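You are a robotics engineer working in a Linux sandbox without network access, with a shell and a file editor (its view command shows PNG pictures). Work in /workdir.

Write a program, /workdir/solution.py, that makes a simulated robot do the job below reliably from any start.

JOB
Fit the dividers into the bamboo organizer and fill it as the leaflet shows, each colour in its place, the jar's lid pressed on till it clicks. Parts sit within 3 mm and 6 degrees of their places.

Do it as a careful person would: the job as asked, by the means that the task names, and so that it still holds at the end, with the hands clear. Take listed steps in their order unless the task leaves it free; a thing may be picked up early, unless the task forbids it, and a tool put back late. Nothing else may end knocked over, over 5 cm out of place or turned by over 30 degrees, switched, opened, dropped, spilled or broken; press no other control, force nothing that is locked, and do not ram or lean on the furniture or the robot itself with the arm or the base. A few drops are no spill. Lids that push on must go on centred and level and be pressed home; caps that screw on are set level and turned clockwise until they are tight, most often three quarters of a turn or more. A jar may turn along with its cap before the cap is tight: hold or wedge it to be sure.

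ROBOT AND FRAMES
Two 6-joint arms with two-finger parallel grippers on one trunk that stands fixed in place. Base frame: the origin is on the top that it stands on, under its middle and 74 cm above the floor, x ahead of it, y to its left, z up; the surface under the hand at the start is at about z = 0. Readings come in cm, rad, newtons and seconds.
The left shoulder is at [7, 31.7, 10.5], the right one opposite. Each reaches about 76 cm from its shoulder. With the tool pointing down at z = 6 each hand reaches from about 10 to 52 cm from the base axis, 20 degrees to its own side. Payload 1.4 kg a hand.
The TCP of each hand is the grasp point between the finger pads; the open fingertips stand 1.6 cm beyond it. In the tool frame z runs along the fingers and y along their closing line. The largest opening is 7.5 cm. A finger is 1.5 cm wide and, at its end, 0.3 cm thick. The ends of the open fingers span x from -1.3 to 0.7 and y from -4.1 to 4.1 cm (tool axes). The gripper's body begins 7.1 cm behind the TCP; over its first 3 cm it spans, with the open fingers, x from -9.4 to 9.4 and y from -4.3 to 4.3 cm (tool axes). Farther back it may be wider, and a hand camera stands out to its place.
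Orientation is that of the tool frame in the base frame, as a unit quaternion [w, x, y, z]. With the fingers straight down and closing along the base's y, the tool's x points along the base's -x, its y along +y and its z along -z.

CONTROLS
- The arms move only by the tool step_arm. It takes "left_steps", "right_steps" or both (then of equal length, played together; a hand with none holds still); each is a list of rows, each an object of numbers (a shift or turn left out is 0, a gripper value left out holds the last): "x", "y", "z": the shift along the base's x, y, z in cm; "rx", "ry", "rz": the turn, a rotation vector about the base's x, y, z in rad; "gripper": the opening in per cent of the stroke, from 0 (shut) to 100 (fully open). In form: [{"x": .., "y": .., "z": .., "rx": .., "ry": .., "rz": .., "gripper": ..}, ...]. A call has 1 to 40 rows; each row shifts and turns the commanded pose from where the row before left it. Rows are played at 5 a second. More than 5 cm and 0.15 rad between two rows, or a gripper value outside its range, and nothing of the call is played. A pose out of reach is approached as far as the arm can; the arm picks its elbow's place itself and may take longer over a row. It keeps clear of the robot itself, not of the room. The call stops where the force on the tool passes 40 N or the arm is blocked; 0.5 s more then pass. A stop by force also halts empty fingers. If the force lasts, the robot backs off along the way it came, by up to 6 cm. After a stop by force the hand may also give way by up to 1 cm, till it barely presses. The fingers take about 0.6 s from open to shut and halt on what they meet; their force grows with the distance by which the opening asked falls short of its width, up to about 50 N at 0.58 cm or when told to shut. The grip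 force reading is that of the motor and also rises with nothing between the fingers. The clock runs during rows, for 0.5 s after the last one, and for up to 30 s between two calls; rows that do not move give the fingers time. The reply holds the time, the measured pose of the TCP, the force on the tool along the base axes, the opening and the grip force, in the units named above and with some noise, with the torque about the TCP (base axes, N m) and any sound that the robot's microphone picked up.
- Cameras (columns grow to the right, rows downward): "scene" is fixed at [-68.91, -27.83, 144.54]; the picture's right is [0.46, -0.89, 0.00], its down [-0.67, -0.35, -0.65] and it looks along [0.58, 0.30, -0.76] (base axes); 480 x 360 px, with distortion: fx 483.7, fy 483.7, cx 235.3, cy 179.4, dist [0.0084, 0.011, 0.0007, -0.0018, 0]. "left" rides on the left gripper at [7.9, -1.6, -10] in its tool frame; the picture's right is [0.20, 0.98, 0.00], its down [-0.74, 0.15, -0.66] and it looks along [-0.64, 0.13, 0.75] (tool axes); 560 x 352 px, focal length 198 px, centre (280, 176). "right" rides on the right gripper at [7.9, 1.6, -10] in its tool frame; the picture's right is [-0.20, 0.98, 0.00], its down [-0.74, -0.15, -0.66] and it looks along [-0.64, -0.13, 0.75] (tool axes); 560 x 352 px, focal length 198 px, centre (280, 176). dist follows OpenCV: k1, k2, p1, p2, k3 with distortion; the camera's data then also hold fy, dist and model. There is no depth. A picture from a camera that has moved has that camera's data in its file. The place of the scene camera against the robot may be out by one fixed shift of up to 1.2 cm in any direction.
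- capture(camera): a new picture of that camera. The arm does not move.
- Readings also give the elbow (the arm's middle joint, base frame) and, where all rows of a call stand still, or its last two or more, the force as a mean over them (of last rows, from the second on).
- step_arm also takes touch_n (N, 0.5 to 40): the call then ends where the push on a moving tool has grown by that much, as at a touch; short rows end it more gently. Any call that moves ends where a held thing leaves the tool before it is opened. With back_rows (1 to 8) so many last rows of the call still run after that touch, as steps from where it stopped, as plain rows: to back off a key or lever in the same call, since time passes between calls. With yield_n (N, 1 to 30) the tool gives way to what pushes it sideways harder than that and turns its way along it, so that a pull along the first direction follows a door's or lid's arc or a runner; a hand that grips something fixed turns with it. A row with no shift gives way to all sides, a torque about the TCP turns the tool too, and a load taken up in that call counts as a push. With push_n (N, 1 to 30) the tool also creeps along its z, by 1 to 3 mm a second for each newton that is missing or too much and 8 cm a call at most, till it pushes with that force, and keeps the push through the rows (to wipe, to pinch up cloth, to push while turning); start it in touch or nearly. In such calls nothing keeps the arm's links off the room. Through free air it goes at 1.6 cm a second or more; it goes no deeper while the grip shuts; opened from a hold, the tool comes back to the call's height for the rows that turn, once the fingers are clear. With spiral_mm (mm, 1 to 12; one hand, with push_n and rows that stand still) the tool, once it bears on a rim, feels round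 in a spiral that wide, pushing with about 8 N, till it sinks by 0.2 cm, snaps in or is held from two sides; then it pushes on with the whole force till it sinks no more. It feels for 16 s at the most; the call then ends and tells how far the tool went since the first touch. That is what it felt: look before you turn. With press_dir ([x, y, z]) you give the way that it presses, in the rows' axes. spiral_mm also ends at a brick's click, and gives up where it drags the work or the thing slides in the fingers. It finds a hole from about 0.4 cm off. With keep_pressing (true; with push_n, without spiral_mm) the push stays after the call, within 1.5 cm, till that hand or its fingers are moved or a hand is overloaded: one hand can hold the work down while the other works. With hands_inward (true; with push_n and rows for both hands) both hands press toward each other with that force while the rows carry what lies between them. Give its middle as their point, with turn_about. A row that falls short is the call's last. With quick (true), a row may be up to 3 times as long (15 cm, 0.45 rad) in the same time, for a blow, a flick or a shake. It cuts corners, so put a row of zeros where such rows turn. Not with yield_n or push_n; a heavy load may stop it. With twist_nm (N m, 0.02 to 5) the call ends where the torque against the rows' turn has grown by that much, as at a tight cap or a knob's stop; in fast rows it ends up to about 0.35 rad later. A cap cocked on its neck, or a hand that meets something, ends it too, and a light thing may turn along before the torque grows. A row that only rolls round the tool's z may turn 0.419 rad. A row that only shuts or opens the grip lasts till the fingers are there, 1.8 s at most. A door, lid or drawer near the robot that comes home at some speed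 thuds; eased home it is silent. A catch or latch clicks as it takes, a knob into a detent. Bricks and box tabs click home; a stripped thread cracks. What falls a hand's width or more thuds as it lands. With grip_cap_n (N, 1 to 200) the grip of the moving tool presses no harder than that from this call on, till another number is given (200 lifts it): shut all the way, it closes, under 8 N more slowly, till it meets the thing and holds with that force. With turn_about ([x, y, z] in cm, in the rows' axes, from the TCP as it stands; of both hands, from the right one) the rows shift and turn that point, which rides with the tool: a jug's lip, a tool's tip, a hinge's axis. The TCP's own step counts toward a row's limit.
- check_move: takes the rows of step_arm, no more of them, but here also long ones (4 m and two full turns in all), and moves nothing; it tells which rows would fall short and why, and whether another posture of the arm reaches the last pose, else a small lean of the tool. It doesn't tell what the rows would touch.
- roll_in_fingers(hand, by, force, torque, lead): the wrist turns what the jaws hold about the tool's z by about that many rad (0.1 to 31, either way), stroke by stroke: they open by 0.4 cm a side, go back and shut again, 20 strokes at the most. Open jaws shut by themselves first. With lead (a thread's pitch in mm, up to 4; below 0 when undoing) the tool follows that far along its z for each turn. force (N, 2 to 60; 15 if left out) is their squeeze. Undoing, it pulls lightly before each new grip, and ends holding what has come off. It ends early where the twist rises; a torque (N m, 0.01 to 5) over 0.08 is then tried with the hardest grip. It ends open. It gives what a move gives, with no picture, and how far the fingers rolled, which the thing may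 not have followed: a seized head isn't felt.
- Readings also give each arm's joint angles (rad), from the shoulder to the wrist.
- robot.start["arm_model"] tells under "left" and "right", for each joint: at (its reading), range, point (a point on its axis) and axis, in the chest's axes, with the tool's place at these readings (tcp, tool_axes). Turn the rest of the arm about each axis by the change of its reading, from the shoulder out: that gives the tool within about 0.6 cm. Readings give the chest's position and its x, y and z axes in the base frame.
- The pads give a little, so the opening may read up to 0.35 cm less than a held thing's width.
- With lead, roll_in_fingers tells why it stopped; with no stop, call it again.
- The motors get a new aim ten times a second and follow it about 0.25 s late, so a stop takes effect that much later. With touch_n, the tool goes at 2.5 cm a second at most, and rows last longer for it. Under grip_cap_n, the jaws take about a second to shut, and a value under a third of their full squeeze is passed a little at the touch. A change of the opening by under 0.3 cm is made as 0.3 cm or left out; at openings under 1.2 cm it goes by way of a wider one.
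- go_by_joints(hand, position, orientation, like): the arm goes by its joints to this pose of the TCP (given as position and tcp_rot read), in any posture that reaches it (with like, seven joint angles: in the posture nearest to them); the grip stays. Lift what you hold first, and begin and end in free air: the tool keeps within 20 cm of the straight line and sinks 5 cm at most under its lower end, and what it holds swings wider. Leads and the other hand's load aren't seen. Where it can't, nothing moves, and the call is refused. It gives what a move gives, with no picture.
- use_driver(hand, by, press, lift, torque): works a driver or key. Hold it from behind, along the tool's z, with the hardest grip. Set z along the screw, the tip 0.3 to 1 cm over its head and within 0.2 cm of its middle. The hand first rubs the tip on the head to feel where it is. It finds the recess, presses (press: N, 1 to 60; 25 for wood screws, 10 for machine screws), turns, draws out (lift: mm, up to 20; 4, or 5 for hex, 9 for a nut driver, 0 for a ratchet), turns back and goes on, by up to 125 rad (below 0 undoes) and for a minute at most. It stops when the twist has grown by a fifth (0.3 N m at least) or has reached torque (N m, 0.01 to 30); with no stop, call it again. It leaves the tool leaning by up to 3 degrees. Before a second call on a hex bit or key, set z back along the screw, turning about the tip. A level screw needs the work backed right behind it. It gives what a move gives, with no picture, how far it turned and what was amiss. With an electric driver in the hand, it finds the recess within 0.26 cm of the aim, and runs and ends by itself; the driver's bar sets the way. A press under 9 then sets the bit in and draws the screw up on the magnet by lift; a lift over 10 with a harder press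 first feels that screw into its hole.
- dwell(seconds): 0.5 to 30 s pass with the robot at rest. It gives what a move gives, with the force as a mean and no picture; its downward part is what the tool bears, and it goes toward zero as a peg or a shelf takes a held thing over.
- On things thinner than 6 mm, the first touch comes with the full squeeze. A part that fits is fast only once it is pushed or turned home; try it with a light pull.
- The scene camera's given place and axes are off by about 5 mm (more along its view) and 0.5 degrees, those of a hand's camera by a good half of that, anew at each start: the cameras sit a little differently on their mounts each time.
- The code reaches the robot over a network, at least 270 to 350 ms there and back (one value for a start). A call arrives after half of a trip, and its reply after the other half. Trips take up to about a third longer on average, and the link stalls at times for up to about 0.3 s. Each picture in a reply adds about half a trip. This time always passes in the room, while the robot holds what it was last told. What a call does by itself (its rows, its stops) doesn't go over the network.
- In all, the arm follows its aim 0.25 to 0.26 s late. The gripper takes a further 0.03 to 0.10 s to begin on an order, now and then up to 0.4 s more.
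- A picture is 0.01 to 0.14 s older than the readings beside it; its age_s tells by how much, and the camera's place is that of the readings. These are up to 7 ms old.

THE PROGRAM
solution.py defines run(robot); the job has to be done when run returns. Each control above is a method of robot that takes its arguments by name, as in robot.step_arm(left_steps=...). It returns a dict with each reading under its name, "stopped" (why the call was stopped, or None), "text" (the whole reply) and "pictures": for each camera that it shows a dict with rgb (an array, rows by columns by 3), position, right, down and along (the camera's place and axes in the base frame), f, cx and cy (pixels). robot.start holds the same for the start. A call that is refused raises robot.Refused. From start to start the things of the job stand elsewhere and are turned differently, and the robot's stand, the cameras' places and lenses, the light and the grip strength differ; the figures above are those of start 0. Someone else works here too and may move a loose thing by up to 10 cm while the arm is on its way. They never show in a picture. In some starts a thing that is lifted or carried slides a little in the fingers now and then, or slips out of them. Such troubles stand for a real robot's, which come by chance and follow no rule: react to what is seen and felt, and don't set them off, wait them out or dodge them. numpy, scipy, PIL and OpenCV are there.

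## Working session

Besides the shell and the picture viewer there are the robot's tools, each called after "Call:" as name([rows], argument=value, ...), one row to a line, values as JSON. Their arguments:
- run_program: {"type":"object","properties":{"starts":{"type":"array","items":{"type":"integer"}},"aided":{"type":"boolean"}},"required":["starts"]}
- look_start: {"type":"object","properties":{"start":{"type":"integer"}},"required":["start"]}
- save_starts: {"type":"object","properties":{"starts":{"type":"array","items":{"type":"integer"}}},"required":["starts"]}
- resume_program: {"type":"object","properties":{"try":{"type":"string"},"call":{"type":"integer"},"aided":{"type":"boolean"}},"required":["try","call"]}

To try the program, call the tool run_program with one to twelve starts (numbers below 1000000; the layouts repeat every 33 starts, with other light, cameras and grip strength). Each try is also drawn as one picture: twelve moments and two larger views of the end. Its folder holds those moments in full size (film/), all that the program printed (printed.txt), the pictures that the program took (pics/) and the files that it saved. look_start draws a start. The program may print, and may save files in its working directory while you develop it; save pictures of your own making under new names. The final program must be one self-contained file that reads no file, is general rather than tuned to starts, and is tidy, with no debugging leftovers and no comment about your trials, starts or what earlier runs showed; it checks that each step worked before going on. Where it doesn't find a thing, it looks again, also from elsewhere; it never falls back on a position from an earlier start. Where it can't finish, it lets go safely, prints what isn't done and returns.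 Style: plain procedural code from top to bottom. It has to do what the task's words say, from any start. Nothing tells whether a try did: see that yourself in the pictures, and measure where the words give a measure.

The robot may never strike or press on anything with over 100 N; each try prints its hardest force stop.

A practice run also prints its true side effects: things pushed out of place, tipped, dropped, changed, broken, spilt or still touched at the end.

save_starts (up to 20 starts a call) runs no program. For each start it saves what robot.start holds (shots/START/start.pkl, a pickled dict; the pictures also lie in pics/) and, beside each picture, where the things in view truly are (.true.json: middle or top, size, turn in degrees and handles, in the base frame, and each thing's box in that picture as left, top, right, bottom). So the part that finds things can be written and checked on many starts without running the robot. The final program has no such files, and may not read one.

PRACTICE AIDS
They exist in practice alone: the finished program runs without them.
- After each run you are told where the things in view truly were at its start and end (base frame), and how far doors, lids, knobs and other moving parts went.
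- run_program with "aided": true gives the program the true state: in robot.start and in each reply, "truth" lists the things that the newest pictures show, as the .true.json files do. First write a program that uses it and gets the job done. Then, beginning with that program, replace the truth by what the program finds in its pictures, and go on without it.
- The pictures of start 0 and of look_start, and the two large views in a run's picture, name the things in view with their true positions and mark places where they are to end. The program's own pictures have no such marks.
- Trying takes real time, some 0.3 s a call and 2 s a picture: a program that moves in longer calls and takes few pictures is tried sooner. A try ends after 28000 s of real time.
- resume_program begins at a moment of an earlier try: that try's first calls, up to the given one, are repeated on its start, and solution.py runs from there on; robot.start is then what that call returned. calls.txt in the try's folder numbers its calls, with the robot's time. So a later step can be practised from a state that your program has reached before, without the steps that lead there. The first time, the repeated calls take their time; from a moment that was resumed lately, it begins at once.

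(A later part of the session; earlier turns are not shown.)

```bash
cd /workdir; cat src/z_run.py src/k_fallen.py
```

```text
# ---------------------------------------------------------------- the job

def near_seat(name):
    """Tell if a part stands about over its seat, and down on it at all its corners."""
    offset = off_seat(name)
    height = abs(offset[2]) + abs(offset[3:5]) @ SHAPES[name].half[1::-1]
    return name != S.held and norm(offset[:2]) < 0.9 and height < (0.7 if name == 'lid' else 0.35)


def sits_well(name, tolerance):
    TRACE('sits', name, off_seat(name), name in S.lost)
    centred = name not in LOOSE_IN_CELLS + LIPSTICKS or norm(way_to_middle(name)) < tolerance
    return is_there(name) and near_seat(name) and centred and (name != 'lid' or S.snapped)


def inspect(name):
    """Measure a part in its place. One that is loose in its cell is looked at from several sides."""
    item, seat = PARTS[name], seat_of(name)
    azimuth = polar(seat)[1]
    if name in DIVIDERS:
        headings = azimuth + wrap(yaw_of(seat) + np.array([-2.2, -0.9, 0.9, 2.2]) - azimuth)
        headings, seen = sorted(headings, key=lambda heading: abs(heading - azimuth))[:3], 0
    else:
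        headings, seen = azimuth + np.array([0.7, -0.7, 0]), int(name in look(item.home, name).seen)
    for heading in headings:
        if seen < (3 if name in LOOSE_IN_CELLS else 1):
            with suppress(NoWay):
                seen += name in look_at(seat[:3, 3] + [0, 0, 4], heading, name).seen
    if not seen:
        S.lost.add(name)
    elif near_seat(name) and name != 'lid':
        # Knowing that it stands on its floor makes the measurement of its place sharper.
        hold_to(name, item.home, item.place @ turn_on_seat(name), [9, 9, 0.01, 0.002, 0.002, 9])


def recover():
    """After a trouble, see what the fingers still hold and take the hand clear."""
    name, S.held = S.held, None
    send([{}] * 3)
    if name and still_holds():
        S.held = name
    elif name:
        TRACE('dropped', name, place_of('hand')[:3, 3], None)
        for part in riding_with(name)[::-1]:
            attach(part, None)
            S.known.remove(part)
        if name not in ('stand', 'lid'):
            S.fallen.add(name)
        set_opening(wide_for(S.width))
    with suppress(Trouble):
        if S.held:
            slide(raised(place_of('hand'), lift_for(name)), 0.5)
        elif name:
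            slide(place_of('hand') @ pose(z=-2), 0.6)
            slide(raised(place_of('hand'), max(10 - place_of('hand')[2, 3], 0)))
        elif clearance(place_of('hand')[None], hand_balls(S.opening), obstacles() + ['body zone'])[0] < 1:
            slide(place_of('hand') @ BACK, 0.6)
    look()


def pick_up(name):
    """Take a part so that it can be put in. If that needs it, first move the part or what is in the way."""
    for attempt in range(7):
        if stands_upright(name) or name in DIVIDERS:
            with suppress(NoGrip):
                return grasp(name, choose_grip(name), lift_for(name))
        can_be_taken = np.isfinite(cost_of_usual_grips(name).min())
        if can_be_taken and stands_upright(name) and attempt % 2 == 0:
            make_way_for(name)
        elif not can_be_taken and S.frames[name].parent == 'rack' and attempt == 0:
            drag('rack', cost_of_emptying)
        else:
            try:
                shift(name)
            except NoGrip:
                clear_round(name)
    raise NoGrip(f'there is no grip for the {name}')


def see_to(name):
    """Get a part into its place, trying again when something goes wrong. Tells if it is there."""
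    taken_in_try, S.tried = 0, []
    for tries, tolerance in enumerate(np.linspace(0.17, 0.26, 10)):
        try:
            for needed in ('organizer', PARTS[name].home, S.frames[name].parent, name):
                if needed not in (None, 'hand', S.held):
                    search_for(needed)
            if S.held and tries > taken_in_try + 1:
                with suppress(NoWay):
                    put_aside(name)
            if not near_seat(name):
                if not S.held:
                    taken_in_try = tries
                    pick_up(name)
                put_in(name)
            elif tries and not sits_well(name, tolerance):
                centre(name)
            inspect(name)
            if sits_well(name, tolerance):
                return True
        except NotFound as trouble:
            print(f'Stopped: {trouble}.')
            break
        except Trouble as trouble:
            TRACE('trouble', name, trouble, None)
            recover()
    return sits_well(name, np.inf)


def prepare():
    """Find everything, and bring the organizer and the rack within reach."""
    survey()
    TRACE('snap', 'survey', missing(), None)
    for _ in range(6):
        try:
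            search_for('organizer')
            search_for('rack')
            arrange()
            middle = place_of('organizer')[:3, 3] + [0, 0, 3]
            if not turn_organizer_right([look_at(middle, polar(pose(*middle))[1], tilt=24 * DEG)], 1.08):
                TRACE('snap', 'arranged', None, None)
                return
        except NotFound:
            raise
        except Trouble as trouble:
            TRACE('trouble', 'arrange', trouble, None)
            recover()


def out_of_place():
    """Look over the filled organizer. Gives the things in it that do not sit well."""
    azimuth, things = polar(place_of('organizer'))[1], [name for name in PARTS if name not in DIVIDERS]
    for name in LOOSE_IN_CELLS:
        loosen_on_table(name, 0.06, 0.01)
    for aside in (-0.5, 0.5):
        with suppress(NoWay):
            look_at(place_of('organizer')[:3, 3] + [0, 0, 5], azimuth + aside, *things, tilt=24 * DEG)
    return [name for name in things if not sits_well(name, 0.26)]


def leave():
    """Put down what the hand still holds, and take it clear of everything."""
    if S.held:
        with suppress(Trouble):
            put_aside(S.held)
    if S.held:
        with suppress(Trouble):
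            press_down(3, lowest_point(S.held))
        with suppress(Trouble):
            let_go()
    for azimuth in (-40, 0, -70):
        with suppress(Trouble):
            return travel(around(24, azimuth * DEG, 17, 0.3))


def run(robot):
    S.robot = robot
    start_estimates(robot.start)
    # The filled stand and the closed jar are measured a second time.
    to_do = [*DIVIDERS, *POLISHES, *['stand', *LIPSTICKS] * 2, 'jar', 'lid', 'jar']
    try:
        prepare()
        for _ in range(3):
            while to_do and see_to(to_do[0]):
                TRACE('snap', to_do[0], True, None)
                to_do.pop(0)
            if to_do:
                break
            to_do = out_of_place()
            if not to_do:
                break
    except (Trouble, robot.Refused) as trouble:
        TRACE('trouble', 'run', trouble, None)
        print(f'Stopped: {trouble}.')
    with suppress(robot.Refused):
        leave()
    print('Not done: ' + ', '.join(dict.fromkeys(to_do)) + '.' if to_do else 'All parts are in place.')


# ---------------------------------------------------------------- finding fallen parts

def is_there(name):
    return name in S.known and name not in S.lost


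def filling(name):
    """Points all through a thing, counted from its middle, and their colours."""
    model = SHAPES[name]
    points = model.half * np.random.default_rng(0).uniform(-1, 1, (600, 3))
    heights = ((points + model.middle) @ model.planes[..., :3].transpose(0, 2, 1) + model.planes[:, None, :, 3]).max(-1)
    inside = np.flatnonzero(heights.min(0) < 0)[:160]
    return points[inside], model.colours[heights.argmin(0)[inside]]


def weigh_evidence(view, name):
    """Add to a view how far off the known things are at each pixel, and its votes for a part's colours."""
    recall(view)
    height, width = view.clear.shape
    pixels = np.dstack(np.meshgrid(np.arange(1.5, width, 4), np.arange(1.5, height, 4)))
    view.depth, known = (np.float32(found).reshape(pixels.shape[:2]).repeat(4, 0).repeat(4, 1)
                         for found in cast(rays_through(view, pixels.reshape(-1, 2)), S.known)[:2])
    view.to_camera, view.votes = inverse(place_of('camera')), {}
    for colour in set(SHAPES[name].colours):
        vote = cv2.blur(2 * view.likely[colour] / (view.likely.sum(0) + 0.3) - 1, (4, 4))
        view.votes[colour] = view.clear * np.minimum(vote, known != colour)
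    if name == 'jar':
        # In the shade its mouth is not white, but it is never green like its bottom.
        view.votes[WHITE] = -2 * view.votes[COLOUR_NAMES.index('green')]
    return view


def votes_at(view, pixels, colours):
    return sum(sample(vote, pixels) * (colours == colour) for colour, vote in view.votes.items())


def support(views, points, colours):
    """How much the views speak for these colours at these points. Hidden points get no votes."""
    total = 0
    for view in views:
        seen = carry(view.to_camera, points)
        pixels = project(view, seen)
        total += votes_at(view, pixels, colours) * (sample(view.depth, pixels) > seen[..., 2].clip(3) - 0.2)
    return total


def sighting(views, name, near):
    """The point round this one at which the views best show a part's colour, and how well."""
    steps = np.arange(-24, 24.1, 0.75)
    offsets = np.stack(np.meshgrid(steps, steps, [0.3, 1.5, 3, 5, 7]), -1)
    points = offsets + near * [1, 1, 0]
    votes = support(views, points, np.bincount(filling(name)[1]).argmax())
    votes = cv2.blur(np.float32(votes), (2, 2)) - 0.008 * norm(offsets * [1, 1, 3])
    votes[inland(points) < -10] = -1
    return points.reshape(-1, 3)[votes.argmax()], votes.max()


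def refined(views, name, place):
    """The pose near this one at which a part's edges fit the views, their share found and further votes for it."""
    points = filling(name)[0] + SHAPES[name].middle
    for spread in (0.5, 0.2):
        set_frame(name, None, place, EXACT)
        loosen(name, np.repeat([spread, spread / 4], 3), pose(*SHAPES[name].middle))
        information, pull, shares, votes = inverse(uncertainty(name)), np.zeros(6), [], 0
        for view in views:
            recall(view)
            result = fit(view, [name])
            if agrees(result, -1):
                information, pull = information + result.information, pull + result.information @ result.twist
                shares.append(result.share)
                votes += result.creases * (name == 'stand')
            pixels = project(view, carry(relative(name, 'camera'), points))
            votes += votes_at(view, pixels, cast(rays_through(view, pixels), S.known + [name])[1]).mean()
        place = place @ from_twist(np.linalg.solve(information, pull))
    return place, np.sum(shares) / max(len(shares), 2), votes / len(views)


def ways_to_rest(name):
    """Poses in which a part rests on the table with its middle over the origin: upright first, upside down last."""
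    quarters = [(0, 0), (1, 0), (2, 0)] if len(PARTS[name].turns) > 2 else [(0, 0), (0, 1), (0, -1), (0, 2)]
    if name == 'stand':
        quarters[1:1] = [(1, 0), (-1, 0)]
    turns = pose(0, 0, 0, 0, *np.pi / 2 * np.array(quarters).T)
    return pose(z=abs(turns[:, 2, :3]) @ SHAPES[name].half) @ turns @ pose(*-SHAPES[name].middle)


def poses_in(views, name, near):
    """Poses near a point in which a part would fill the patches of its colours: resting on the table, or anyhow."""
    (points, colours), middle = filling(name), SHAPES[name].middle
    size = SHAPES[name].half.max() / 2 + 0.5

    def best_of(poses, seed, spread, count):
        stages = [(width, int(count * share)) for width, share in ((0.8, 5), (0.35, 3), (0.2, 2), (0.1, 1), (0.04, 1))]
        best, _ = best_draw(lambda draws: support(views, carry(poses(draws), points + middle), colours).mean(-1),
                            [seed], spread, stages)
        return poses(best[None])[0]

    def anyhow(draws):
        places = pose(*draws[:, :3].T)
        places[:, :3, :3] = Rotation.from_rotvec(draws[:, 3:]).as_matrix()
        return places @ pose(*-middle)

    places = [best_of(lambda draws: pose(*draws[:, :2].T, 0, draws[:, 2]) @ way, [*near[:2], 0], [size, size, 2], 250)
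              for way in ways_to_rest(name)]
    places += list(best_of(anyhow, [*near, 0, 0, 0], np.repeat([size, 1.6], 3), 1000) @
                   pose(*middle, roll=[0, np.pi]) @ pose(*-middle))
    if name in DIVIDERS or name == 'stand':
        return places + [place @ pose(yaw=np.pi) for place in places if name in DIVIDERS] + [
            place @ pose(*middle, pitch=np.pi) @ pose(*-middle) for place in places if abs(place[2, 2]) < 0.7]
    axes = np.array(places)[:, :3, 2]
    return list(pose(*np.array(places)[:, :3, 3].T, np.arctan2(axes[:, 1], axes[:, 0]), np.arccos(axes[:, 2].clip(-1, 1))))


def locate(name, view, near):
    """If a view shows a part's colour near this point, look from several sides and measure how it lies."""
    S.known = [other for other in S.known if other != name]
    views = [weigh_evidence(view, name)]
    for aside in (-0.9, 0.9, 0, None):
        near, strength = sighting(views[-3:], name, near)
        TRACE('sighting', name, near, strength)
        if strength < 0.35 or is_there(name):
            return
        if aside is not None:
            with suppress(NoWay):
                view = look_at(near, polar(pose(*near))[1] + aside, tilt=(12 + 18 * abs(aside)) * DEG)
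                views.append(weigh_evidence(view, name))
    views = views[-3:]
    likely = [place for place in (S.taken_from, seat_of(name)) if norm(place[:3, 3] - near) < 12]
    found = [refined(views, name, place) for place in [*poses_in(views, name, near), *likely]]
    place, share, votes = max(found, key=lambda match: match[1] + match[2])
    TRACE('located', name, place, [match[1:] for match in found])
    set_frame(name, None, place, np.repeat([0.25, 0.05], 3))
    if share > 0.62:
        S.known.append(name)
        S.lost.discard(name)
        for view in views:
            recall(view)
            follow(view, name)
        if near_seat(name):
            attach(name, PARTS[name].home)
        elif over_organizer(name):
            attach(name, 'organizer')
    note_reply(S.reply)


def search_for(name):
    """Look for a lost thing round its last place, and then all over the table."""
    radius, azimuth, _ = polar(place_of(name))
    spots = [(radius, azimuth, 0), (radius - 7, azimuth + 6 / radius, -0.5), (radius - 7, azimuth - 6 / radius, 0.5),
             (radius + 7, azimuth, 0)] + [(r + 6, a * DEG, 0) for r, a, _, _ in NEAR_LOOKS + FAR_LOOKS]
    for radius, azimuth, aside in spots:
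        if is_there(name):
            return
        with suppress(NoWay):
            point = about_base(radius, azimuth, 0)[:3, 3]
            view = look_at(point, azimuth + aside, name)
            if name in PARTS and not is_there(name) and riding_with(name) == [name]:
                locate(name, view, point)
    if not is_there(name):
        raise NotFound(f'the {name} was not found')


# ---------------------------------------------------------------- setting parts down and standing them up

def rests_for(name):
    """Poses in which a part can stand or lie on the freest spots of the table."""
    radius, azimuth = combinations([20, 25, 30, 36, 42], np.arange(-88, 41, 4) * DEG)
    spots = about_base(radius, azimuth, 0)
    room = inland(spots[:, :3, 3]) + 3
    for other in obstacles(name):
        local = carry(inverse(place_of(other)), spots[:, :3, 3]) - SHAPES[other].middle
        room = np.minimum(room, norm((abs(local) - SHAPES[other].half).clip(0)[:, :2]))
    spots = spots.reshape(5, -1, 4, 4)[range(5), room.reshape(5, -1).argmax(1)]
    ways = ways_to_rest(name)[:1 if name in DIVIDERS else -1]
    rests = (spots[:, None, None] @ pose(yaw=np.arange(12) * 30 * DEG)[:, None] @ ways).reshape(-1, 4, 4)
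    return rests[clearance(raised(rests, 1), skin_of(name, name), obstacles(name)) > 0.9]


def slots_for(name):
    return place_of('rack') @ pose(0, SLOTS[name], SLOT_FLOOR, [0, np.pi])


def best_rest(name, rests, costs, held):
    """The rest that costs least for a part that is held at this pose of the hand against it."""
    costs = costs + cost_of_grips(rests @ held, 2.2, loose_for(S.width), obstacles(name))
    if not np.isfinite(costs.min(initial=np.inf)):
        raise NoWay(f'the {name} cannot be set down as it is held')
    return rests[costs.argmin()]


def set_down(name, rests, costs):
    """Set the held part down in the rest that costs least, and let go of it."""
    base, entry = ('rack', 1.2) if name in DIVIDERS else (None, 0)
    rest = best_rest(name, rests, costs, relative('hand', name))
    travel(raised(rest, 2.2) @ relative('hand', name))
    rest = inverse(place_of(base)) @ rest
    for offset in TRIAL_OFFSETS:
        for height in (0.9, 0.4):
            look()
            settle(raised(place_of(base) @ rest @ offset, entry + height) @ relative('hand', name), 0.08)
        press_down(3, entry + 0.55)
        if relative(name, base)[2, 3] < rest[2, 3] + 0.6:
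            break
    else:
        raise Trouble(f'the {name} cannot be set down')
    let_go()
    set_frame(name, base, rest, np.repeat([0.15, 0.02], 3))
    if stands_upright(name):
        S.fallen.discard(name)
    look(name)


def put_aside(name):
    """Put the held part down safely: a divider into the rack, another part on the table."""
    rests = slots_for(name) if name in DIVIDERS else rests_for(name)
    set_down(name, rests, 30 * (rests[:, 2, 2] < 0.9) + 0.05 * apart(place_of(name), rests))


def level(name):
    """Turn a divider that has swung in the fingers back, by standing it on the table and gripping it anew."""
    swung = relative('hand', name)
    upright = pose(*carry(swung, PADS[:3, 3])[0]) @ pose(*-carry(S.grip, PADS[:3, 3])[0]) @ S.grip
    tool = best_rest(name, rests_for(name), 0, upright) @ upright
    depth = -carry(tool @ inverse(swung), SHAPES[name].corners)[:, 2].min()
    travel(raised(tool, depth + 1.5))
    slide(raised(tool, 0.4), 0.25)
    press_down(8, 0.5)
    # It settles on its edge between the loosened fingers.
    S.held, tool = None, pose(*(place_of('hand') - tool)[:2, 3]) @ tool
    set_frame(name, None, tool @ inverse(upright), EXACT)
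    set_opening(loose_for(S.width))
    settle(tool, 0.15)
    close_on(name, S.width, 200)
    set_frame(name, 'hand', inverse(upright), EXACT)
    allow_for_moving(name)
    slide(raised(tool, 2.2), 0.5)
    look()


def stands_upright(name):
    return place_of(name)[2, 2] > 0.98


def odd_grips(name):
    """Grips on a part from all sides, in sets: its width there, the grips and their costs."""
    model, width = SHAPES[name], PARTS[name].width
    if name in DIVIDERS:
        holds = [(width, pose(np.linspace(-0.8, 0.8, 7) * model.half[0], 0, 3.0), 180)]
    elif name == 'stand':
        holds = [(width, pose([-4.2, 0, 4.2, -4.2, 0, 4.2], 0, [1, 1, 1, 4.4, 4.4, 4.4]), 180),
                 (5.4, pose([-4.6, -1.7, 1.7, 4.6], 0, 2.7, roll=np.pi / 2), 180)]
    elif name in POLISHES:
        holds = [(width, pose(z=[5.9]), 105), (3.3, pose(z=[1.9]), 180)]
    else:
        holds = [(width, pose(z=[0.7] if name == 'lid' else [5.3, 3.5, 1.7]), 180)]
    for width, spots, swing in holds:
        spot, heading, tilt, back = combinations(range(len(spots)), [0, np.pi], np.arange(-swing, swing + 1, 10) * DEG,
                                                 [0, 0.45])
        grips = spots[spot] @ grip_at(0, 0, 0, heading, tilt) @ pose(z=-back)
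        fits = carry(inverse(grips), model.corners)[..., 2].min(1) > -6.3
        yield width, grips[fits], (0.5 * norm(spots[spot, :3, 3] - model.middle) + 3 * back)[fits]


def shift(name, away_from=None):
    """Take a part as it lies and set it down upright, or else in a way from which that can be done."""
    turns, sets = PARTS[name].turns, list(odd_grips(name))
    rests = slots_for(name) if name in DIVIDERS else rests_for(name)
    reaching = np.hstack([costs + cost_of_grips(rests[:, None] @ grips, 2.2, narrow_for(width), obstacles(name))
                          for width, grips, costs in sets])
    to_go = np.where(rests[:, 2, 2] > 0.9, 0.05 * apart(place_of(name), rests), np.inf)
    for _ in range(3):
        to_go = np.minimum(to_go, (reaching + (reaching + to_go[:, None]).min(0, initial=np.inf)).min(1) + 8)
    if away_from:
        to_go[norm(rests[:, :2, 3] - place_of(away_from)[:2, 3]) < 15] = np.inf
    taking = np.vstack([cost_of_taking(name, turns @ grips[:, None], narrow_for(width)) for width, grips, _ in sets])
    grips = turns @ np.vstack([grips for _, grips, _ in sets])[:, None]
    row, turn = cheapest_grip(name, grips, taking + (reaching + to_go[:, None]).min(0, initial=np.inf)[:, None])
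    grasp(name, grips[row, turn], lift_for(name), [width for width, some, _ in sets for _ in some][row])
    set_down(name, rests @ inverse(turns[turn]), to_go)


def clear_round(name):
    """Move the nearest loose part away from one that cannot be gripped."""
    middle = carry(place_of(name), SHAPES[name].middle)[0]
    gaps = {other: norm(place_of(other)[:3, 3] - middle) for other in PARTS
            if other != name and is_there(other) and S.frames[other].parent is None}
    for other in sorted(gaps, key=gaps.get):
        with suppress(NoGrip):
            if gaps[other] < 14:
                return shift(other, name)
    raise NoGrip(f'there is no grip for the {name}')
```

```bash
cd /workdir; cat src/h_grips.py src/j_drag.py
```

```text
# ---------------------------------------------------------------- grips

BACK, FAR_BACK = pose(z=-3.6), pose(z=-7.0)
TILTS = np.array([-12, 0, 8, 16, 24, 32, 40]) * DEG
INWARD_TILTS = np.array([-36, -24]) * DEG


def grip_at(x, y, z, heading, tilt, roll=0.0):
    """The tool's pose with the middle of its pads at this point."""
    return tool_pose(x, y, z, heading, tilt) @ pose(roll=roll) @ inverse(PADS)


def part(name, home, place, entry, width, depth):
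    """Where a part belongs, how high it has to be to go in, and how it can be gripped.

    The grips are given in its frame. Those in one row differ by turns that leave it the same.
    """
    half = SHAPES[name].half
    if name in DIVIDERS:
        spots, turns, headings, tilts = 0.6 * np.arange(-int(half[0]), int(half[0]) + 1), [0], [0, np.pi], TILTS
    elif name == 'stand':
        spots, turns, headings, tilts = [-1.7, 0, 1.7], [0, np.pi], [0], TILTS
    else:
        spots, turns, headings, tilts = [0], np.arange(24) * 15 * DEG, [0], np.r_[INWARD_TILTS, TILTS]
    x, heading, tilt = combinations(spots, headings, tilts)
    grips = grip_at(x, 0, 2 * half[2] - depth + 0.72 * np.cos(tilt) + 0.6 * abs(np.sin(tilt)), heading, tilt)
    return SimpleNamespace(home=home, place=place, entry=entry, width=width, turns=pose(yaw=turns),
                           grips=pose(yaw=turns) @ grips[:, None],
                           costs=0.9 * abs(x) + np.square((tilt - 12 * DEG) / (20 * DEG)))


PARTS = {name: part(name, *data) for name, data in {
    'first long divider': ('organizer', pose(0, -3.0, FLOOR), 4.1, 0.4, 1.7),
    'second long divider': ('organizer', pose(0, 1.4, FLOOR), 4.1, 0.4, 1.7),
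    'first cross divider': ('organizer', pose(-5.8, 0, FLOOR, np.pi / 2), 4.1, 0.4, 1.7),
    'second cross divider': ('organizer', pose(-1.4, 0, FLOOR, np.pi / 2), 4.1, 0.4, 1.7),
    'short divider': ('organizer', pose(4.4, 2.4, FLOOR, np.pi / 2), 4.1, 0.4, 1.7),
    'red polish': ('organizer', pose(-8.0, -5.2, FLOOR), 4.1, 1.7, 2.8),
    'teal polish': ('organizer', pose(-3.6, -5.2, FLOOR), 4.1, 1.7, 2.8),
    'yellow polish': ('organizer', pose(-8.0, -0.8, FLOOR), 4.1, 1.7, 2.8),
    'blue polish': ('organizer', pose(-3.6, -0.8, FLOOR), 4.1, 1.7, 2.8),
    'stand': ('organizer', pose(4.4, -5.2, FLOOR), 4.1, 3.6, 1.0),
    'pink lipstick': ('stand', pose(-HOLE_PITCH, 0, HOLE_FLOOR), 2.6, 1.98, 2.6),
    'orange lipstick': ('stand', pose(0, 0, HOLE_FLOOR), 2.6, 1.98, 2.6),
    'purple lipstick': ('stand', pose(HOLE_PITCH, 0, HOLE_FLOOR), 2.6, 1.98, 2.6),
    'jar': ('organizer', pose(7.3, 4.4, FLOOR), 4.1, 5.0, 2.4),
    'lid': ('jar', pose(0, 0, 6.2), 0.8, 5.2, 1.05),
}.items()}


def seat_of(name):
    return place_of(PARTS[name].home) @ PARTS[name].place


def wide_for(width):
    return min(width + 1.8, STROKE)


def narrow_for(width):
    return width + 1.2


def loose_for(width):
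    return max(width + 0.8, 1.3)


def effort(tools, rise):
    """The strain of reaching these poses and of those that much higher."""
    return np.maximum(strain(tools), strain(raised(tools, rise)))


def ways_to_and_from(tools, rise):
    """The poses on the way to these tool poses from behind, and on the way up from them."""
    return np.stack([tools @ BACK, tools @ pose(z=-1.5), tools, raised(tools, rise / 2), raised(tools, rise)], -3)


def cost_of_grips(tools, rise, opening, names):
    costs = np.maximum(effort(tools, rise), strain(tools @ BACK))
    return crowding(ways_to_and_from(tools, rise), costs, hand_balls(opening), names)


def cost_of_taking(name, grips, opening):
    tools = place_of(name) @ grips
    costs = cost_of_grips(tools, lift_for(name), opening, obstacles())
    usable = np.isfinite(costs)
    if usable.any():
        costs[usable] += 2 * (FAR - clearance(raised(tools[usable], -0.3), hand_balls(opening), ['body zone']))
    return costs


def cost_of_usual_grips(name):
    return cost_of_taking(name, PARTS[name].grips, wide_for(PARTS[name].width)) + PARTS[name].costs[:, None]


def cost_of_repeating(tools):
    return sum(5 * (apart(tool, tools) < 2.5) for tool in S.tried)


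def cheapest_grip(name, grips, costs):
    """The row and column of the cheapest grip on a part that the robot allows. Grips tried before cost more."""
    tools = place_of(name) @ grips
    costs = costs + cost_of_repeating(tools)
    for _ in range(30):
        if not np.isfinite(costs.min()):
            break
        best = np.unravel_index(costs.argmin(), costs.shape)
        if clear_of_body(ways_to_and_from(tools[best], lift_for(name))):
            TRACE('grip', name, costs.min(), grips[best])
            S.tried.append(tools[best])
            return best
        costs[apart(tools[best], tools) < 3.5] = np.inf
    raise NoGrip(f'there is no grip for the {name}')


def choose_grip(name):
    """The grip that suits both where the part is and where it belongs."""
    item = PARTS[name]
    to_put = cost_of_grips(seat_of(name) @ item.grips, item.entry + 1.2, loose_for(item.width), obstacles(name))
    return item.grips[cheapest_grip(name, item.grips, cost_of_usual_grips(name) + to_put.min(1)[:, None])]


def lowest_point(name):
    return carry(place_of(name), SHAPES[name].corners)[:, 2].min()


def over_organizer(name):
    middle = carry(relative(name, 'organizer'), SHAPES[name].middle)[0]
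    return (abs(middle) < SHAPES['organizer'].half)[:2].all()


def lift_for(name):
    """How far a part is lifted straight up: out of the rack, a cell or a hole."""
    clear = RIM + (2.3 if name in LIPSTICKS else 1.0)
    return max(2.2, clear - lowest_point(name) if over_organizer(name) else 0)


def reach_for(name, grip, opening, rise):
    """Bring the open fingers round a thing, guided by the camera."""
    set_opening(opening)
    far = place_of(name) @ grip @ FAR_BACK
    if np.isfinite(strain(far)) and clearance(far[None], hand_balls(S.opening), obstacles())[0] > 1:
        travel(far)
        look(name)
        if name in S.lost:
            raise Trouble(f'the {name} is not where it was')
    expected = place_of(name) @ grip
    travel(expected @ BACK)
    for _ in range(2):
        if name not in look(name).seen or apart(expected, place_of(name) @ grip) > 3:
            raise Trouble(f'the {name} is not where it was')
        settle(place_of(name) @ grip @ BACK, 0.15)
    ways = ways_to_and_from(place_of(name) @ grip, rise)
    if joints_reaching(ways)[1].min() < 0.01 or clearance(ways, hand_balls(S.opening), obstacles()).min() < 0:
        raise Trouble(f'the grip on the {name} does not suit any more')
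    slide(place_of(name) @ grip, 0.7)
    look(name)
    settle(place_of(name) @ grip, 0.12)


def close_on(name, width, force, narrowest=0.0):
    """Close the fingers on a thing of this width. If they miss it, draw them back."""
    opening = S.opening
    send([{'gripper': 100 * narrowest / STROKE}] + [{}] * 4, grip_cap_n=force)
    TRACE('closed', name, S.opening, S.reply['left_gripper_force'])
    if not width - 0.9 < S.opening < width + 0.5 or S.opening < 0.08:
        set_opening(opening)
        slide(place_of('hand') @ BACK)
        raise Trouble(f'the fingers missed the {name}')
    S.held, S.width = name, width


def grasp(name, grip, lift, width=None):
    """Close the fingers on a part and lift it. For an odd grip, which has its own width, they open less."""
    reach_for(name, grip, narrow_for(width) if width else wide_for(PARTS[name].width), lift)
    close_on(name, width or PARTS[name].width, 200 if name in DIVIDERS else 30)
    S.taken_from, S.grip = place_of(name), grip
    # The pads centre and square the part. It keeps only its offset in their plane.
    offset = to_twist(relative(name, 'hand') @ grip) * [1, 0, 1, 0, 1, 0]
    set_frame(name, 'hand', from_twist(offset) @ inverse(grip), EXACT)
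    loosen(name, [0.12, 0.01, 0.08, 0.004, 0.02, 0.003], relative('hand', name))
    slide(raised(place_of('hand'), lift), 0.5)
    look()


def let_go():
    """Open the fingers a little and draw them back from what they held."""
    name, S.held = S.held, None
    attach(name, None)
    send([{'gripper': 100 * loose_for(S.width) / STROKE}] + [{}] * 2)
    slide(place_of('hand') @ BACK, 0.6)


# ---------------------------------------------------------------- sliding the organizer and the rack

def about_base(radius, azimuth, turn):
    """Poses on the table around the arm's base. At turn 0 their x points at the base."""
    return pose(*ARM_BASE, yaw=azimuth) @ pose(radius, yaw=np.pi + turn)


def polar(T):
    """The radius, azimuth and turn that about_base takes for this pose."""
    out = T[:2, 3] - ARM_BASE
    azimuth = np.arctan2(out[1], out[0])
    return norm(out), azimuth, wrap(yaw_of(T) - azimuth - np.pi)


def outline_of(name):
    """Two rings of points along the outline of a thing and what rides with it, a little over the table."""
    corners = corners_of(riding_with(name))[:, :2]
    hull = corners[ConvexHull(corners).vertices]
    points = np.vstack([np.linspace(a, b, int(norm(b - a) / 1.5) + 1, endpoint=False)
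                        for a, b in zip(hull, np.roll(hull, 1, 0))])
    points = np.vstack([points, 0.8 * points])
    return np.c_[points, np.full(len(points), 1.35)]


def room_on_table(name, places, names):
    """The gap that a thing keeps to these others at each pose, or -1 where the table may end."""
    balls = np.pad(outline_of(name), ((0, 0), (0, 1)))
    gaps = np.full(len(places), -1.0)
    supported = inland(places[:, :3, 3]) > -1
    gaps[supported] = clearance(places[supported], balls, names, 1.0)
    return gaps


def known_table():
    """The edges of the part of the table that is known, since things stand on it."""
    feet = [carry(place_of(name), SHAPES[name].corners) for name in S.known + ['trunk', 'arm base']]
    return ConvexHull(np.vstack(feet)[:, :2]).equations


def inland(points):
    """How far points lie inside the known part of the table."""
    return -(points[..., :2] @ S.table[:, :2].T + S.table[:, 2]).max(-1)


def wall_grips():
    """Grips on the organizer's four walls, with their costs."""
    side, along, turn, tilt = combinations(range(4), [-0.7, -0.35, 0, 0.35, 0.7], [0, np.pi], TILTS[1::2])
    out, half = np.where(side % 2, 10.5, 7.7), np.where(side % 2, 7.2, 10)
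    grips = pose(yaw=side * np.pi / 2) @ grip_at(along * half, out, RIM - 1.4, turn, tilt)
    return grips, 3 * abs(along) + 2 * tilt


def clamp_grips():
    """Grips that clamp two neighbouring dividers, and with them the rack, with their costs."""
    left = riding_with('rack')[1:]
    pairs = np.array([(SLOTS[a] + 1.7, min(SHAPES[a].half[0], SHAPES[b].half[0]))
                      for a in left for b in left if 3 < SLOTS[b] - SLOTS[a] < 4]).reshape(-1, 2)
    pair, along, turn, tilt, roll = combinations(np.arange(len(pairs)), [-0.8, -0.4, 0, 0.4, 0.8, 0.95], [0, np.pi],
                                                 np.array([10, 25, 36, 44, 50, 56]) * DEG, [-0.15, 0, 0.15])
    x, y = along * pairs[pair, 1] * np.cos(turn - np.pi), pairs[pair, 0]
    costs = 0.3 * np.hypot(x, y) + 3 * tilt + 40 * abs(roll) + 4 * (along > 0.9)
    return grip_at(x, y, 3.2 + 0.7 * tilt, turn, tilt, roll), costs


def effort_for(name, places, rise, costs, names=()):
    """The least cost of gripping a part at each of these places, if its grips cost this much."""
    usable = np.flatnonzero(np.isfinite(costs))
    usable = usable[::1 + len(usable) // 50]
    tools = places[:, None, None] @ PARTS[name].grips[usable, ::1 if name == 'stand' else 3]
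    efforts = effort(tools, rise)
    if names:
        efforts = crowding(tools[..., None, :, :], efforts, HAND_BALLS + [0, 0, 0, 0.4], names)
    return (efforts.min(2) + costs[usable]).min(1, initial=25)


def cost_of_filling(places):
    """How badly each pose of the organizer suits the arm for filling it."""
    radius, azimuth, turn = polar(place_of('rack'))
    rack, total = about_base(min(radius, 56), azimuth, np.pi * (abs(turn) > 2)), 0
    for name in DIVIDERS[::2] + ['stand', 'red polish', 'jar']:
        costs = PARTS[name].costs
        if name in DIVIDERS:
            costs = costs + effort(rack @ S.frames[name].local @ PARTS[name].grips[:, 0], 2.5)
        total += 6 * effort_for(name, places @ PARTS[name].place, 5.5, costs)
    return total


def cost_of_emptying(places):
    """How badly each pose of the rack suits the arm for taking out the dividers."""
    costs = []
    for name in riding_with('rack')[1:]:
        # The hand can only take a divider from the end of the rack that faces the arm.
        facing = PARTS[name].grips[:, 0, 0, 0] * (np.cos(polar(place_of('rack'))[2]) + 0.4) > 0
        costs.append(effort_for(name, places @ S.frames[name].local, 2.5,
                                np.where(facing, PARTS[name].costs, np.inf)))
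    return 20 * (np.max(costs, 0) - 1.6).clip(0)


def outside_organizer(places, points):
    """How far each set of points stays outside the organizer at each of its poses."""
    local = carry(inverse(places), points.reshape(-1, 3))[..., :2]
    return (abs(local) - SHAPES['organizer'].half[:2]).max(-1).reshape(len(places), len(points), -1).min(-1)


def cost_to_rack(places):
    """What it costs to serve the rack with the organizer at each of these poses."""
    rack = place_of('rack')
    radius, aside, turn = combinations([46, 50, 53, 56, 59], np.arange(-16, 17, 4) * DEG, [-0.35, 0, 0.35])
    goals = about_base(radius, polar(rack)[1] + aside, turn)
    others = [name for name in obstacles('rack') if name not in riding_with('organizer')]
    goals = np.array([rack, *goals[room_on_table('rack', goals, others) > 0.6]])
    costs = cost_of_emptying(goals) + apart(rack, goals) + 8 * (np.arange(len(goals)) > 0)
    overlap = (1.2 - outside_organizer(places, carry(goals, outline_of('rack')[::3]))).clip(0)
    total = (costs + 15 * overlap).min(1)
    grips, grip_costs = clamp_grips()
    grip_costs = grip_costs + cost_of_grips(rack @ grips, 0.3, wide_for(3.7), others)
    if costs[0] > 30 and np.isfinite(grip_costs).any():
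        # The hand camera has to pass beside the organizer while the rack is drawn in.
        cameras = carry(rack @ grips[np.isfinite(grip_costs)], HAND_BALLS[10:11, :3])
        lanes = cameras + np.linspace(0, 9, 4)[:, None] * unit(np.r_[ARM_BASE - rack[:2, 3], 0])
        overlap = (3.2 - outside_organizer(places, lanes)).clip(0) * (cameras[:, 0, 2] < RIM + 3)
        total += (grip_costs[np.isfinite(grip_costs)] + 15 * overlap).min(1)
    return total


def way_on_table(name, cost_by_turn, cost_by_place=None):
    """Poses along a free way on which a thing slides to where it costs least, and the gain.

    The first cost is the same all round the arm's base, and the second may depend on the place.
    """
    radius, azimuth, turn = polar(place_of(name))
    steps = np.array([np.arange(-18, 9), np.arange(-26, 27), np.arange(-20, 21)], object)
    size = [len(step) for step in steps]
    cells = np.array(combinations(*steps)).T
    states = [radius, azimuth, turn] + cells * [1.25, 1.25 / max(radius, 45), 0.1]
    places, start = about_base(*states.T), np.flatnonzero(~cells.any(1))[0]
    gaps = room_on_table(name, places, obstacles(name))
    free = (gaps > min(0.25, gaps[start] - 0.2)) & (states[:, 0] > 24) & (gaps != -1)
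    free[start] = True
    weights = 1 + 12 * np.exp(-gaps / 0.3)
    ends, lengths = [], []
    for move in np.array(combinations(*[[-1, 0, 1]] * 3)).T[:13]:
        a = np.flatnonzero(free & ((cells + move >= cells[0]) & (cells + move <= cells[-1])).all(1))
        b = a + move @ [size[1] * size[2], size[2], 1]
        ends.append(np.array([a, b])[:, free[b]])
        lengths.append(norm(move) * (weights[a] + weights[b])[free[b]] / 2)
    graph = csr_matrix((np.hstack(lengths), np.hstack(ends)), shape=(len(cells),) * 2)
    total, before = dijkstra(graph, directed=False, indices=start, return_predecessors=True)
    by_turn = cost_by_turn(places.reshape(*size, 4, 4)[:, 26].reshape(-1, 4, 4))
    total += np.broadcast_to(by_turn.reshape(size[0], 1, -1), size).ravel() + weights
    some = np.r_[start, np.argsort(total)[:min(np.isfinite(total).sum(), 9000):3]]
    total = total[some] + (cost_by_place(places[some]) if cost_by_place else 0)
    way = [some[total.argmin()]]
    while way[-1] != start:
        way.append(before[way[-1]])
    way = np.repeat(states[way[::-1]], 2, 0)
    for _ in range(4):
        way[1:-1] = (way[:-2] + 2 * way[1:-1] + way[2:]) / 4
    return about_base(*way.T), total[0] - total.min()


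def best_handle(name, way, grips, costs, width):
    """The grip that takes a thing farthest along a way, and the part of the way that it covers."""
    costs = costs + cost_of_grips(way[0] @ grips, 0.3, wide_for(width), obstacles()) + cost_of_repeating(way[0] @ grips)
    grips, costs = grips[np.isfinite(costs)], costs[np.isfinite(costs)]

    def free(tools):
        return np.isfinite(strain(tools)) & (clearance(tools, hand_balls(loose_for(width)), obstacles(name)) > 0.5)

    reached, going = np.zeros(len(grips), int), np.arange(len(grips))
    for k in range(1, len(way), 2):
        going = going[free(way[k] @ grips[going])]
        # The hand can stop only where it has room to draw back.
        reached[going[free(way[k] @ grips[going] @ BACK)]] = k
    if not reached.any():
        raise Trouble(f'there is no grip for sliding the {name}')
    best = np.argmax(reached + 15 * (reached == len(way) - 1) - costs - 1e3 * (reached == 0))
    TRACE('handle', name, (reached[best], len(way) - 1, costs[best]), grips[best])
    return grips[best], way[:reached[best] + 1]


def lead_along(name, way, lift):
    """Slide the held thing along a way over the table, and let go of it."""
    attach(name, 'hand')
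    held, first = relative('hand', name), to_twist(inverse(way[0]) @ place_of(name))
    fading = np.linspace(1, 0, len(way))
    try:
        play([reading_for(raised(place @ from_twist(share * first) @ held, lift))
              for place, share in zip(way, fading)] + [reading_for(way[-1] @ held)])
    finally:
        place = place_of(name)
        set_frame(name, None, pose(*place[:2, 3], 0, yaw_of(place)), EXACT)
        loosen_on_table(name, 0.7, 0.08)
        let_go()
    look()


def drag(name, *costs_of):
    """Slide the organizer by a wall, or the rack by two dividers, to where it costs least."""
    # Fingers that closed farther on the two dividers would wedge them out of their slots.
    (grips, costs), width, force, narrowest, lift = (
        (wall_grips(), 1.0, 30, 0, 0.15) if name == 'organizer' else (clamp_grips(), 3.7, 5, 2.95, 0))
    for _ in range(8):
        for other in missing():
            with suppress(NotFound):
                search_for(other)
        way, gain = way_on_table(name, *costs_of)
        TRACE('way', name, gain, way)
        if gain < 8:
            return
        grip, way = best_handle(name, way, grips, costs, width)
        planned = {other: place_of(other) for other in LOOSE_THINGS if is_there(other)}
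        S.tried.append(way[0] @ grip)
        reach_for(name, grip, wide_for(width), 0.3)
        S.tried.pop()
        if apart(way[0], place_of(name)) > 1.5 or any(
                other in S.lost or norm((place_of(other) - place)[:2, 3]) > 1.2 for other, place in planned.items()):
            TRACE('replan', name, missing(), None)
            slide(place_of('hand') @ BACK, 0.7)
        else:
            close_on(name, width, force, narrowest)
            lead_along(name, way, lift)


def arrange():
    """Slide the organizer and the rack to where the arm can work at both."""
    drag('organizer', cost_of_filling, cost_to_rack)
    drag('rack', cost_of_emptying)


def make_way_for(name):
    """Slide the organizer to where this part, as it can be taken, can also be put in."""
    item = PARTS[name]
    seat = inverse(place_of('organizer')) @ seat_of(name)
    costs = cost_of_usual_grips(name).min(1)
    around_it = obstacles('organizer')
    drag('organizer', lambda places: 3 * effort_for(name, places @ seat, item.entry + 1.5, costs),
         lambda places: 3 * effort_for(name, places @ seat, item.entry + 1.5, costs, around_it))
```

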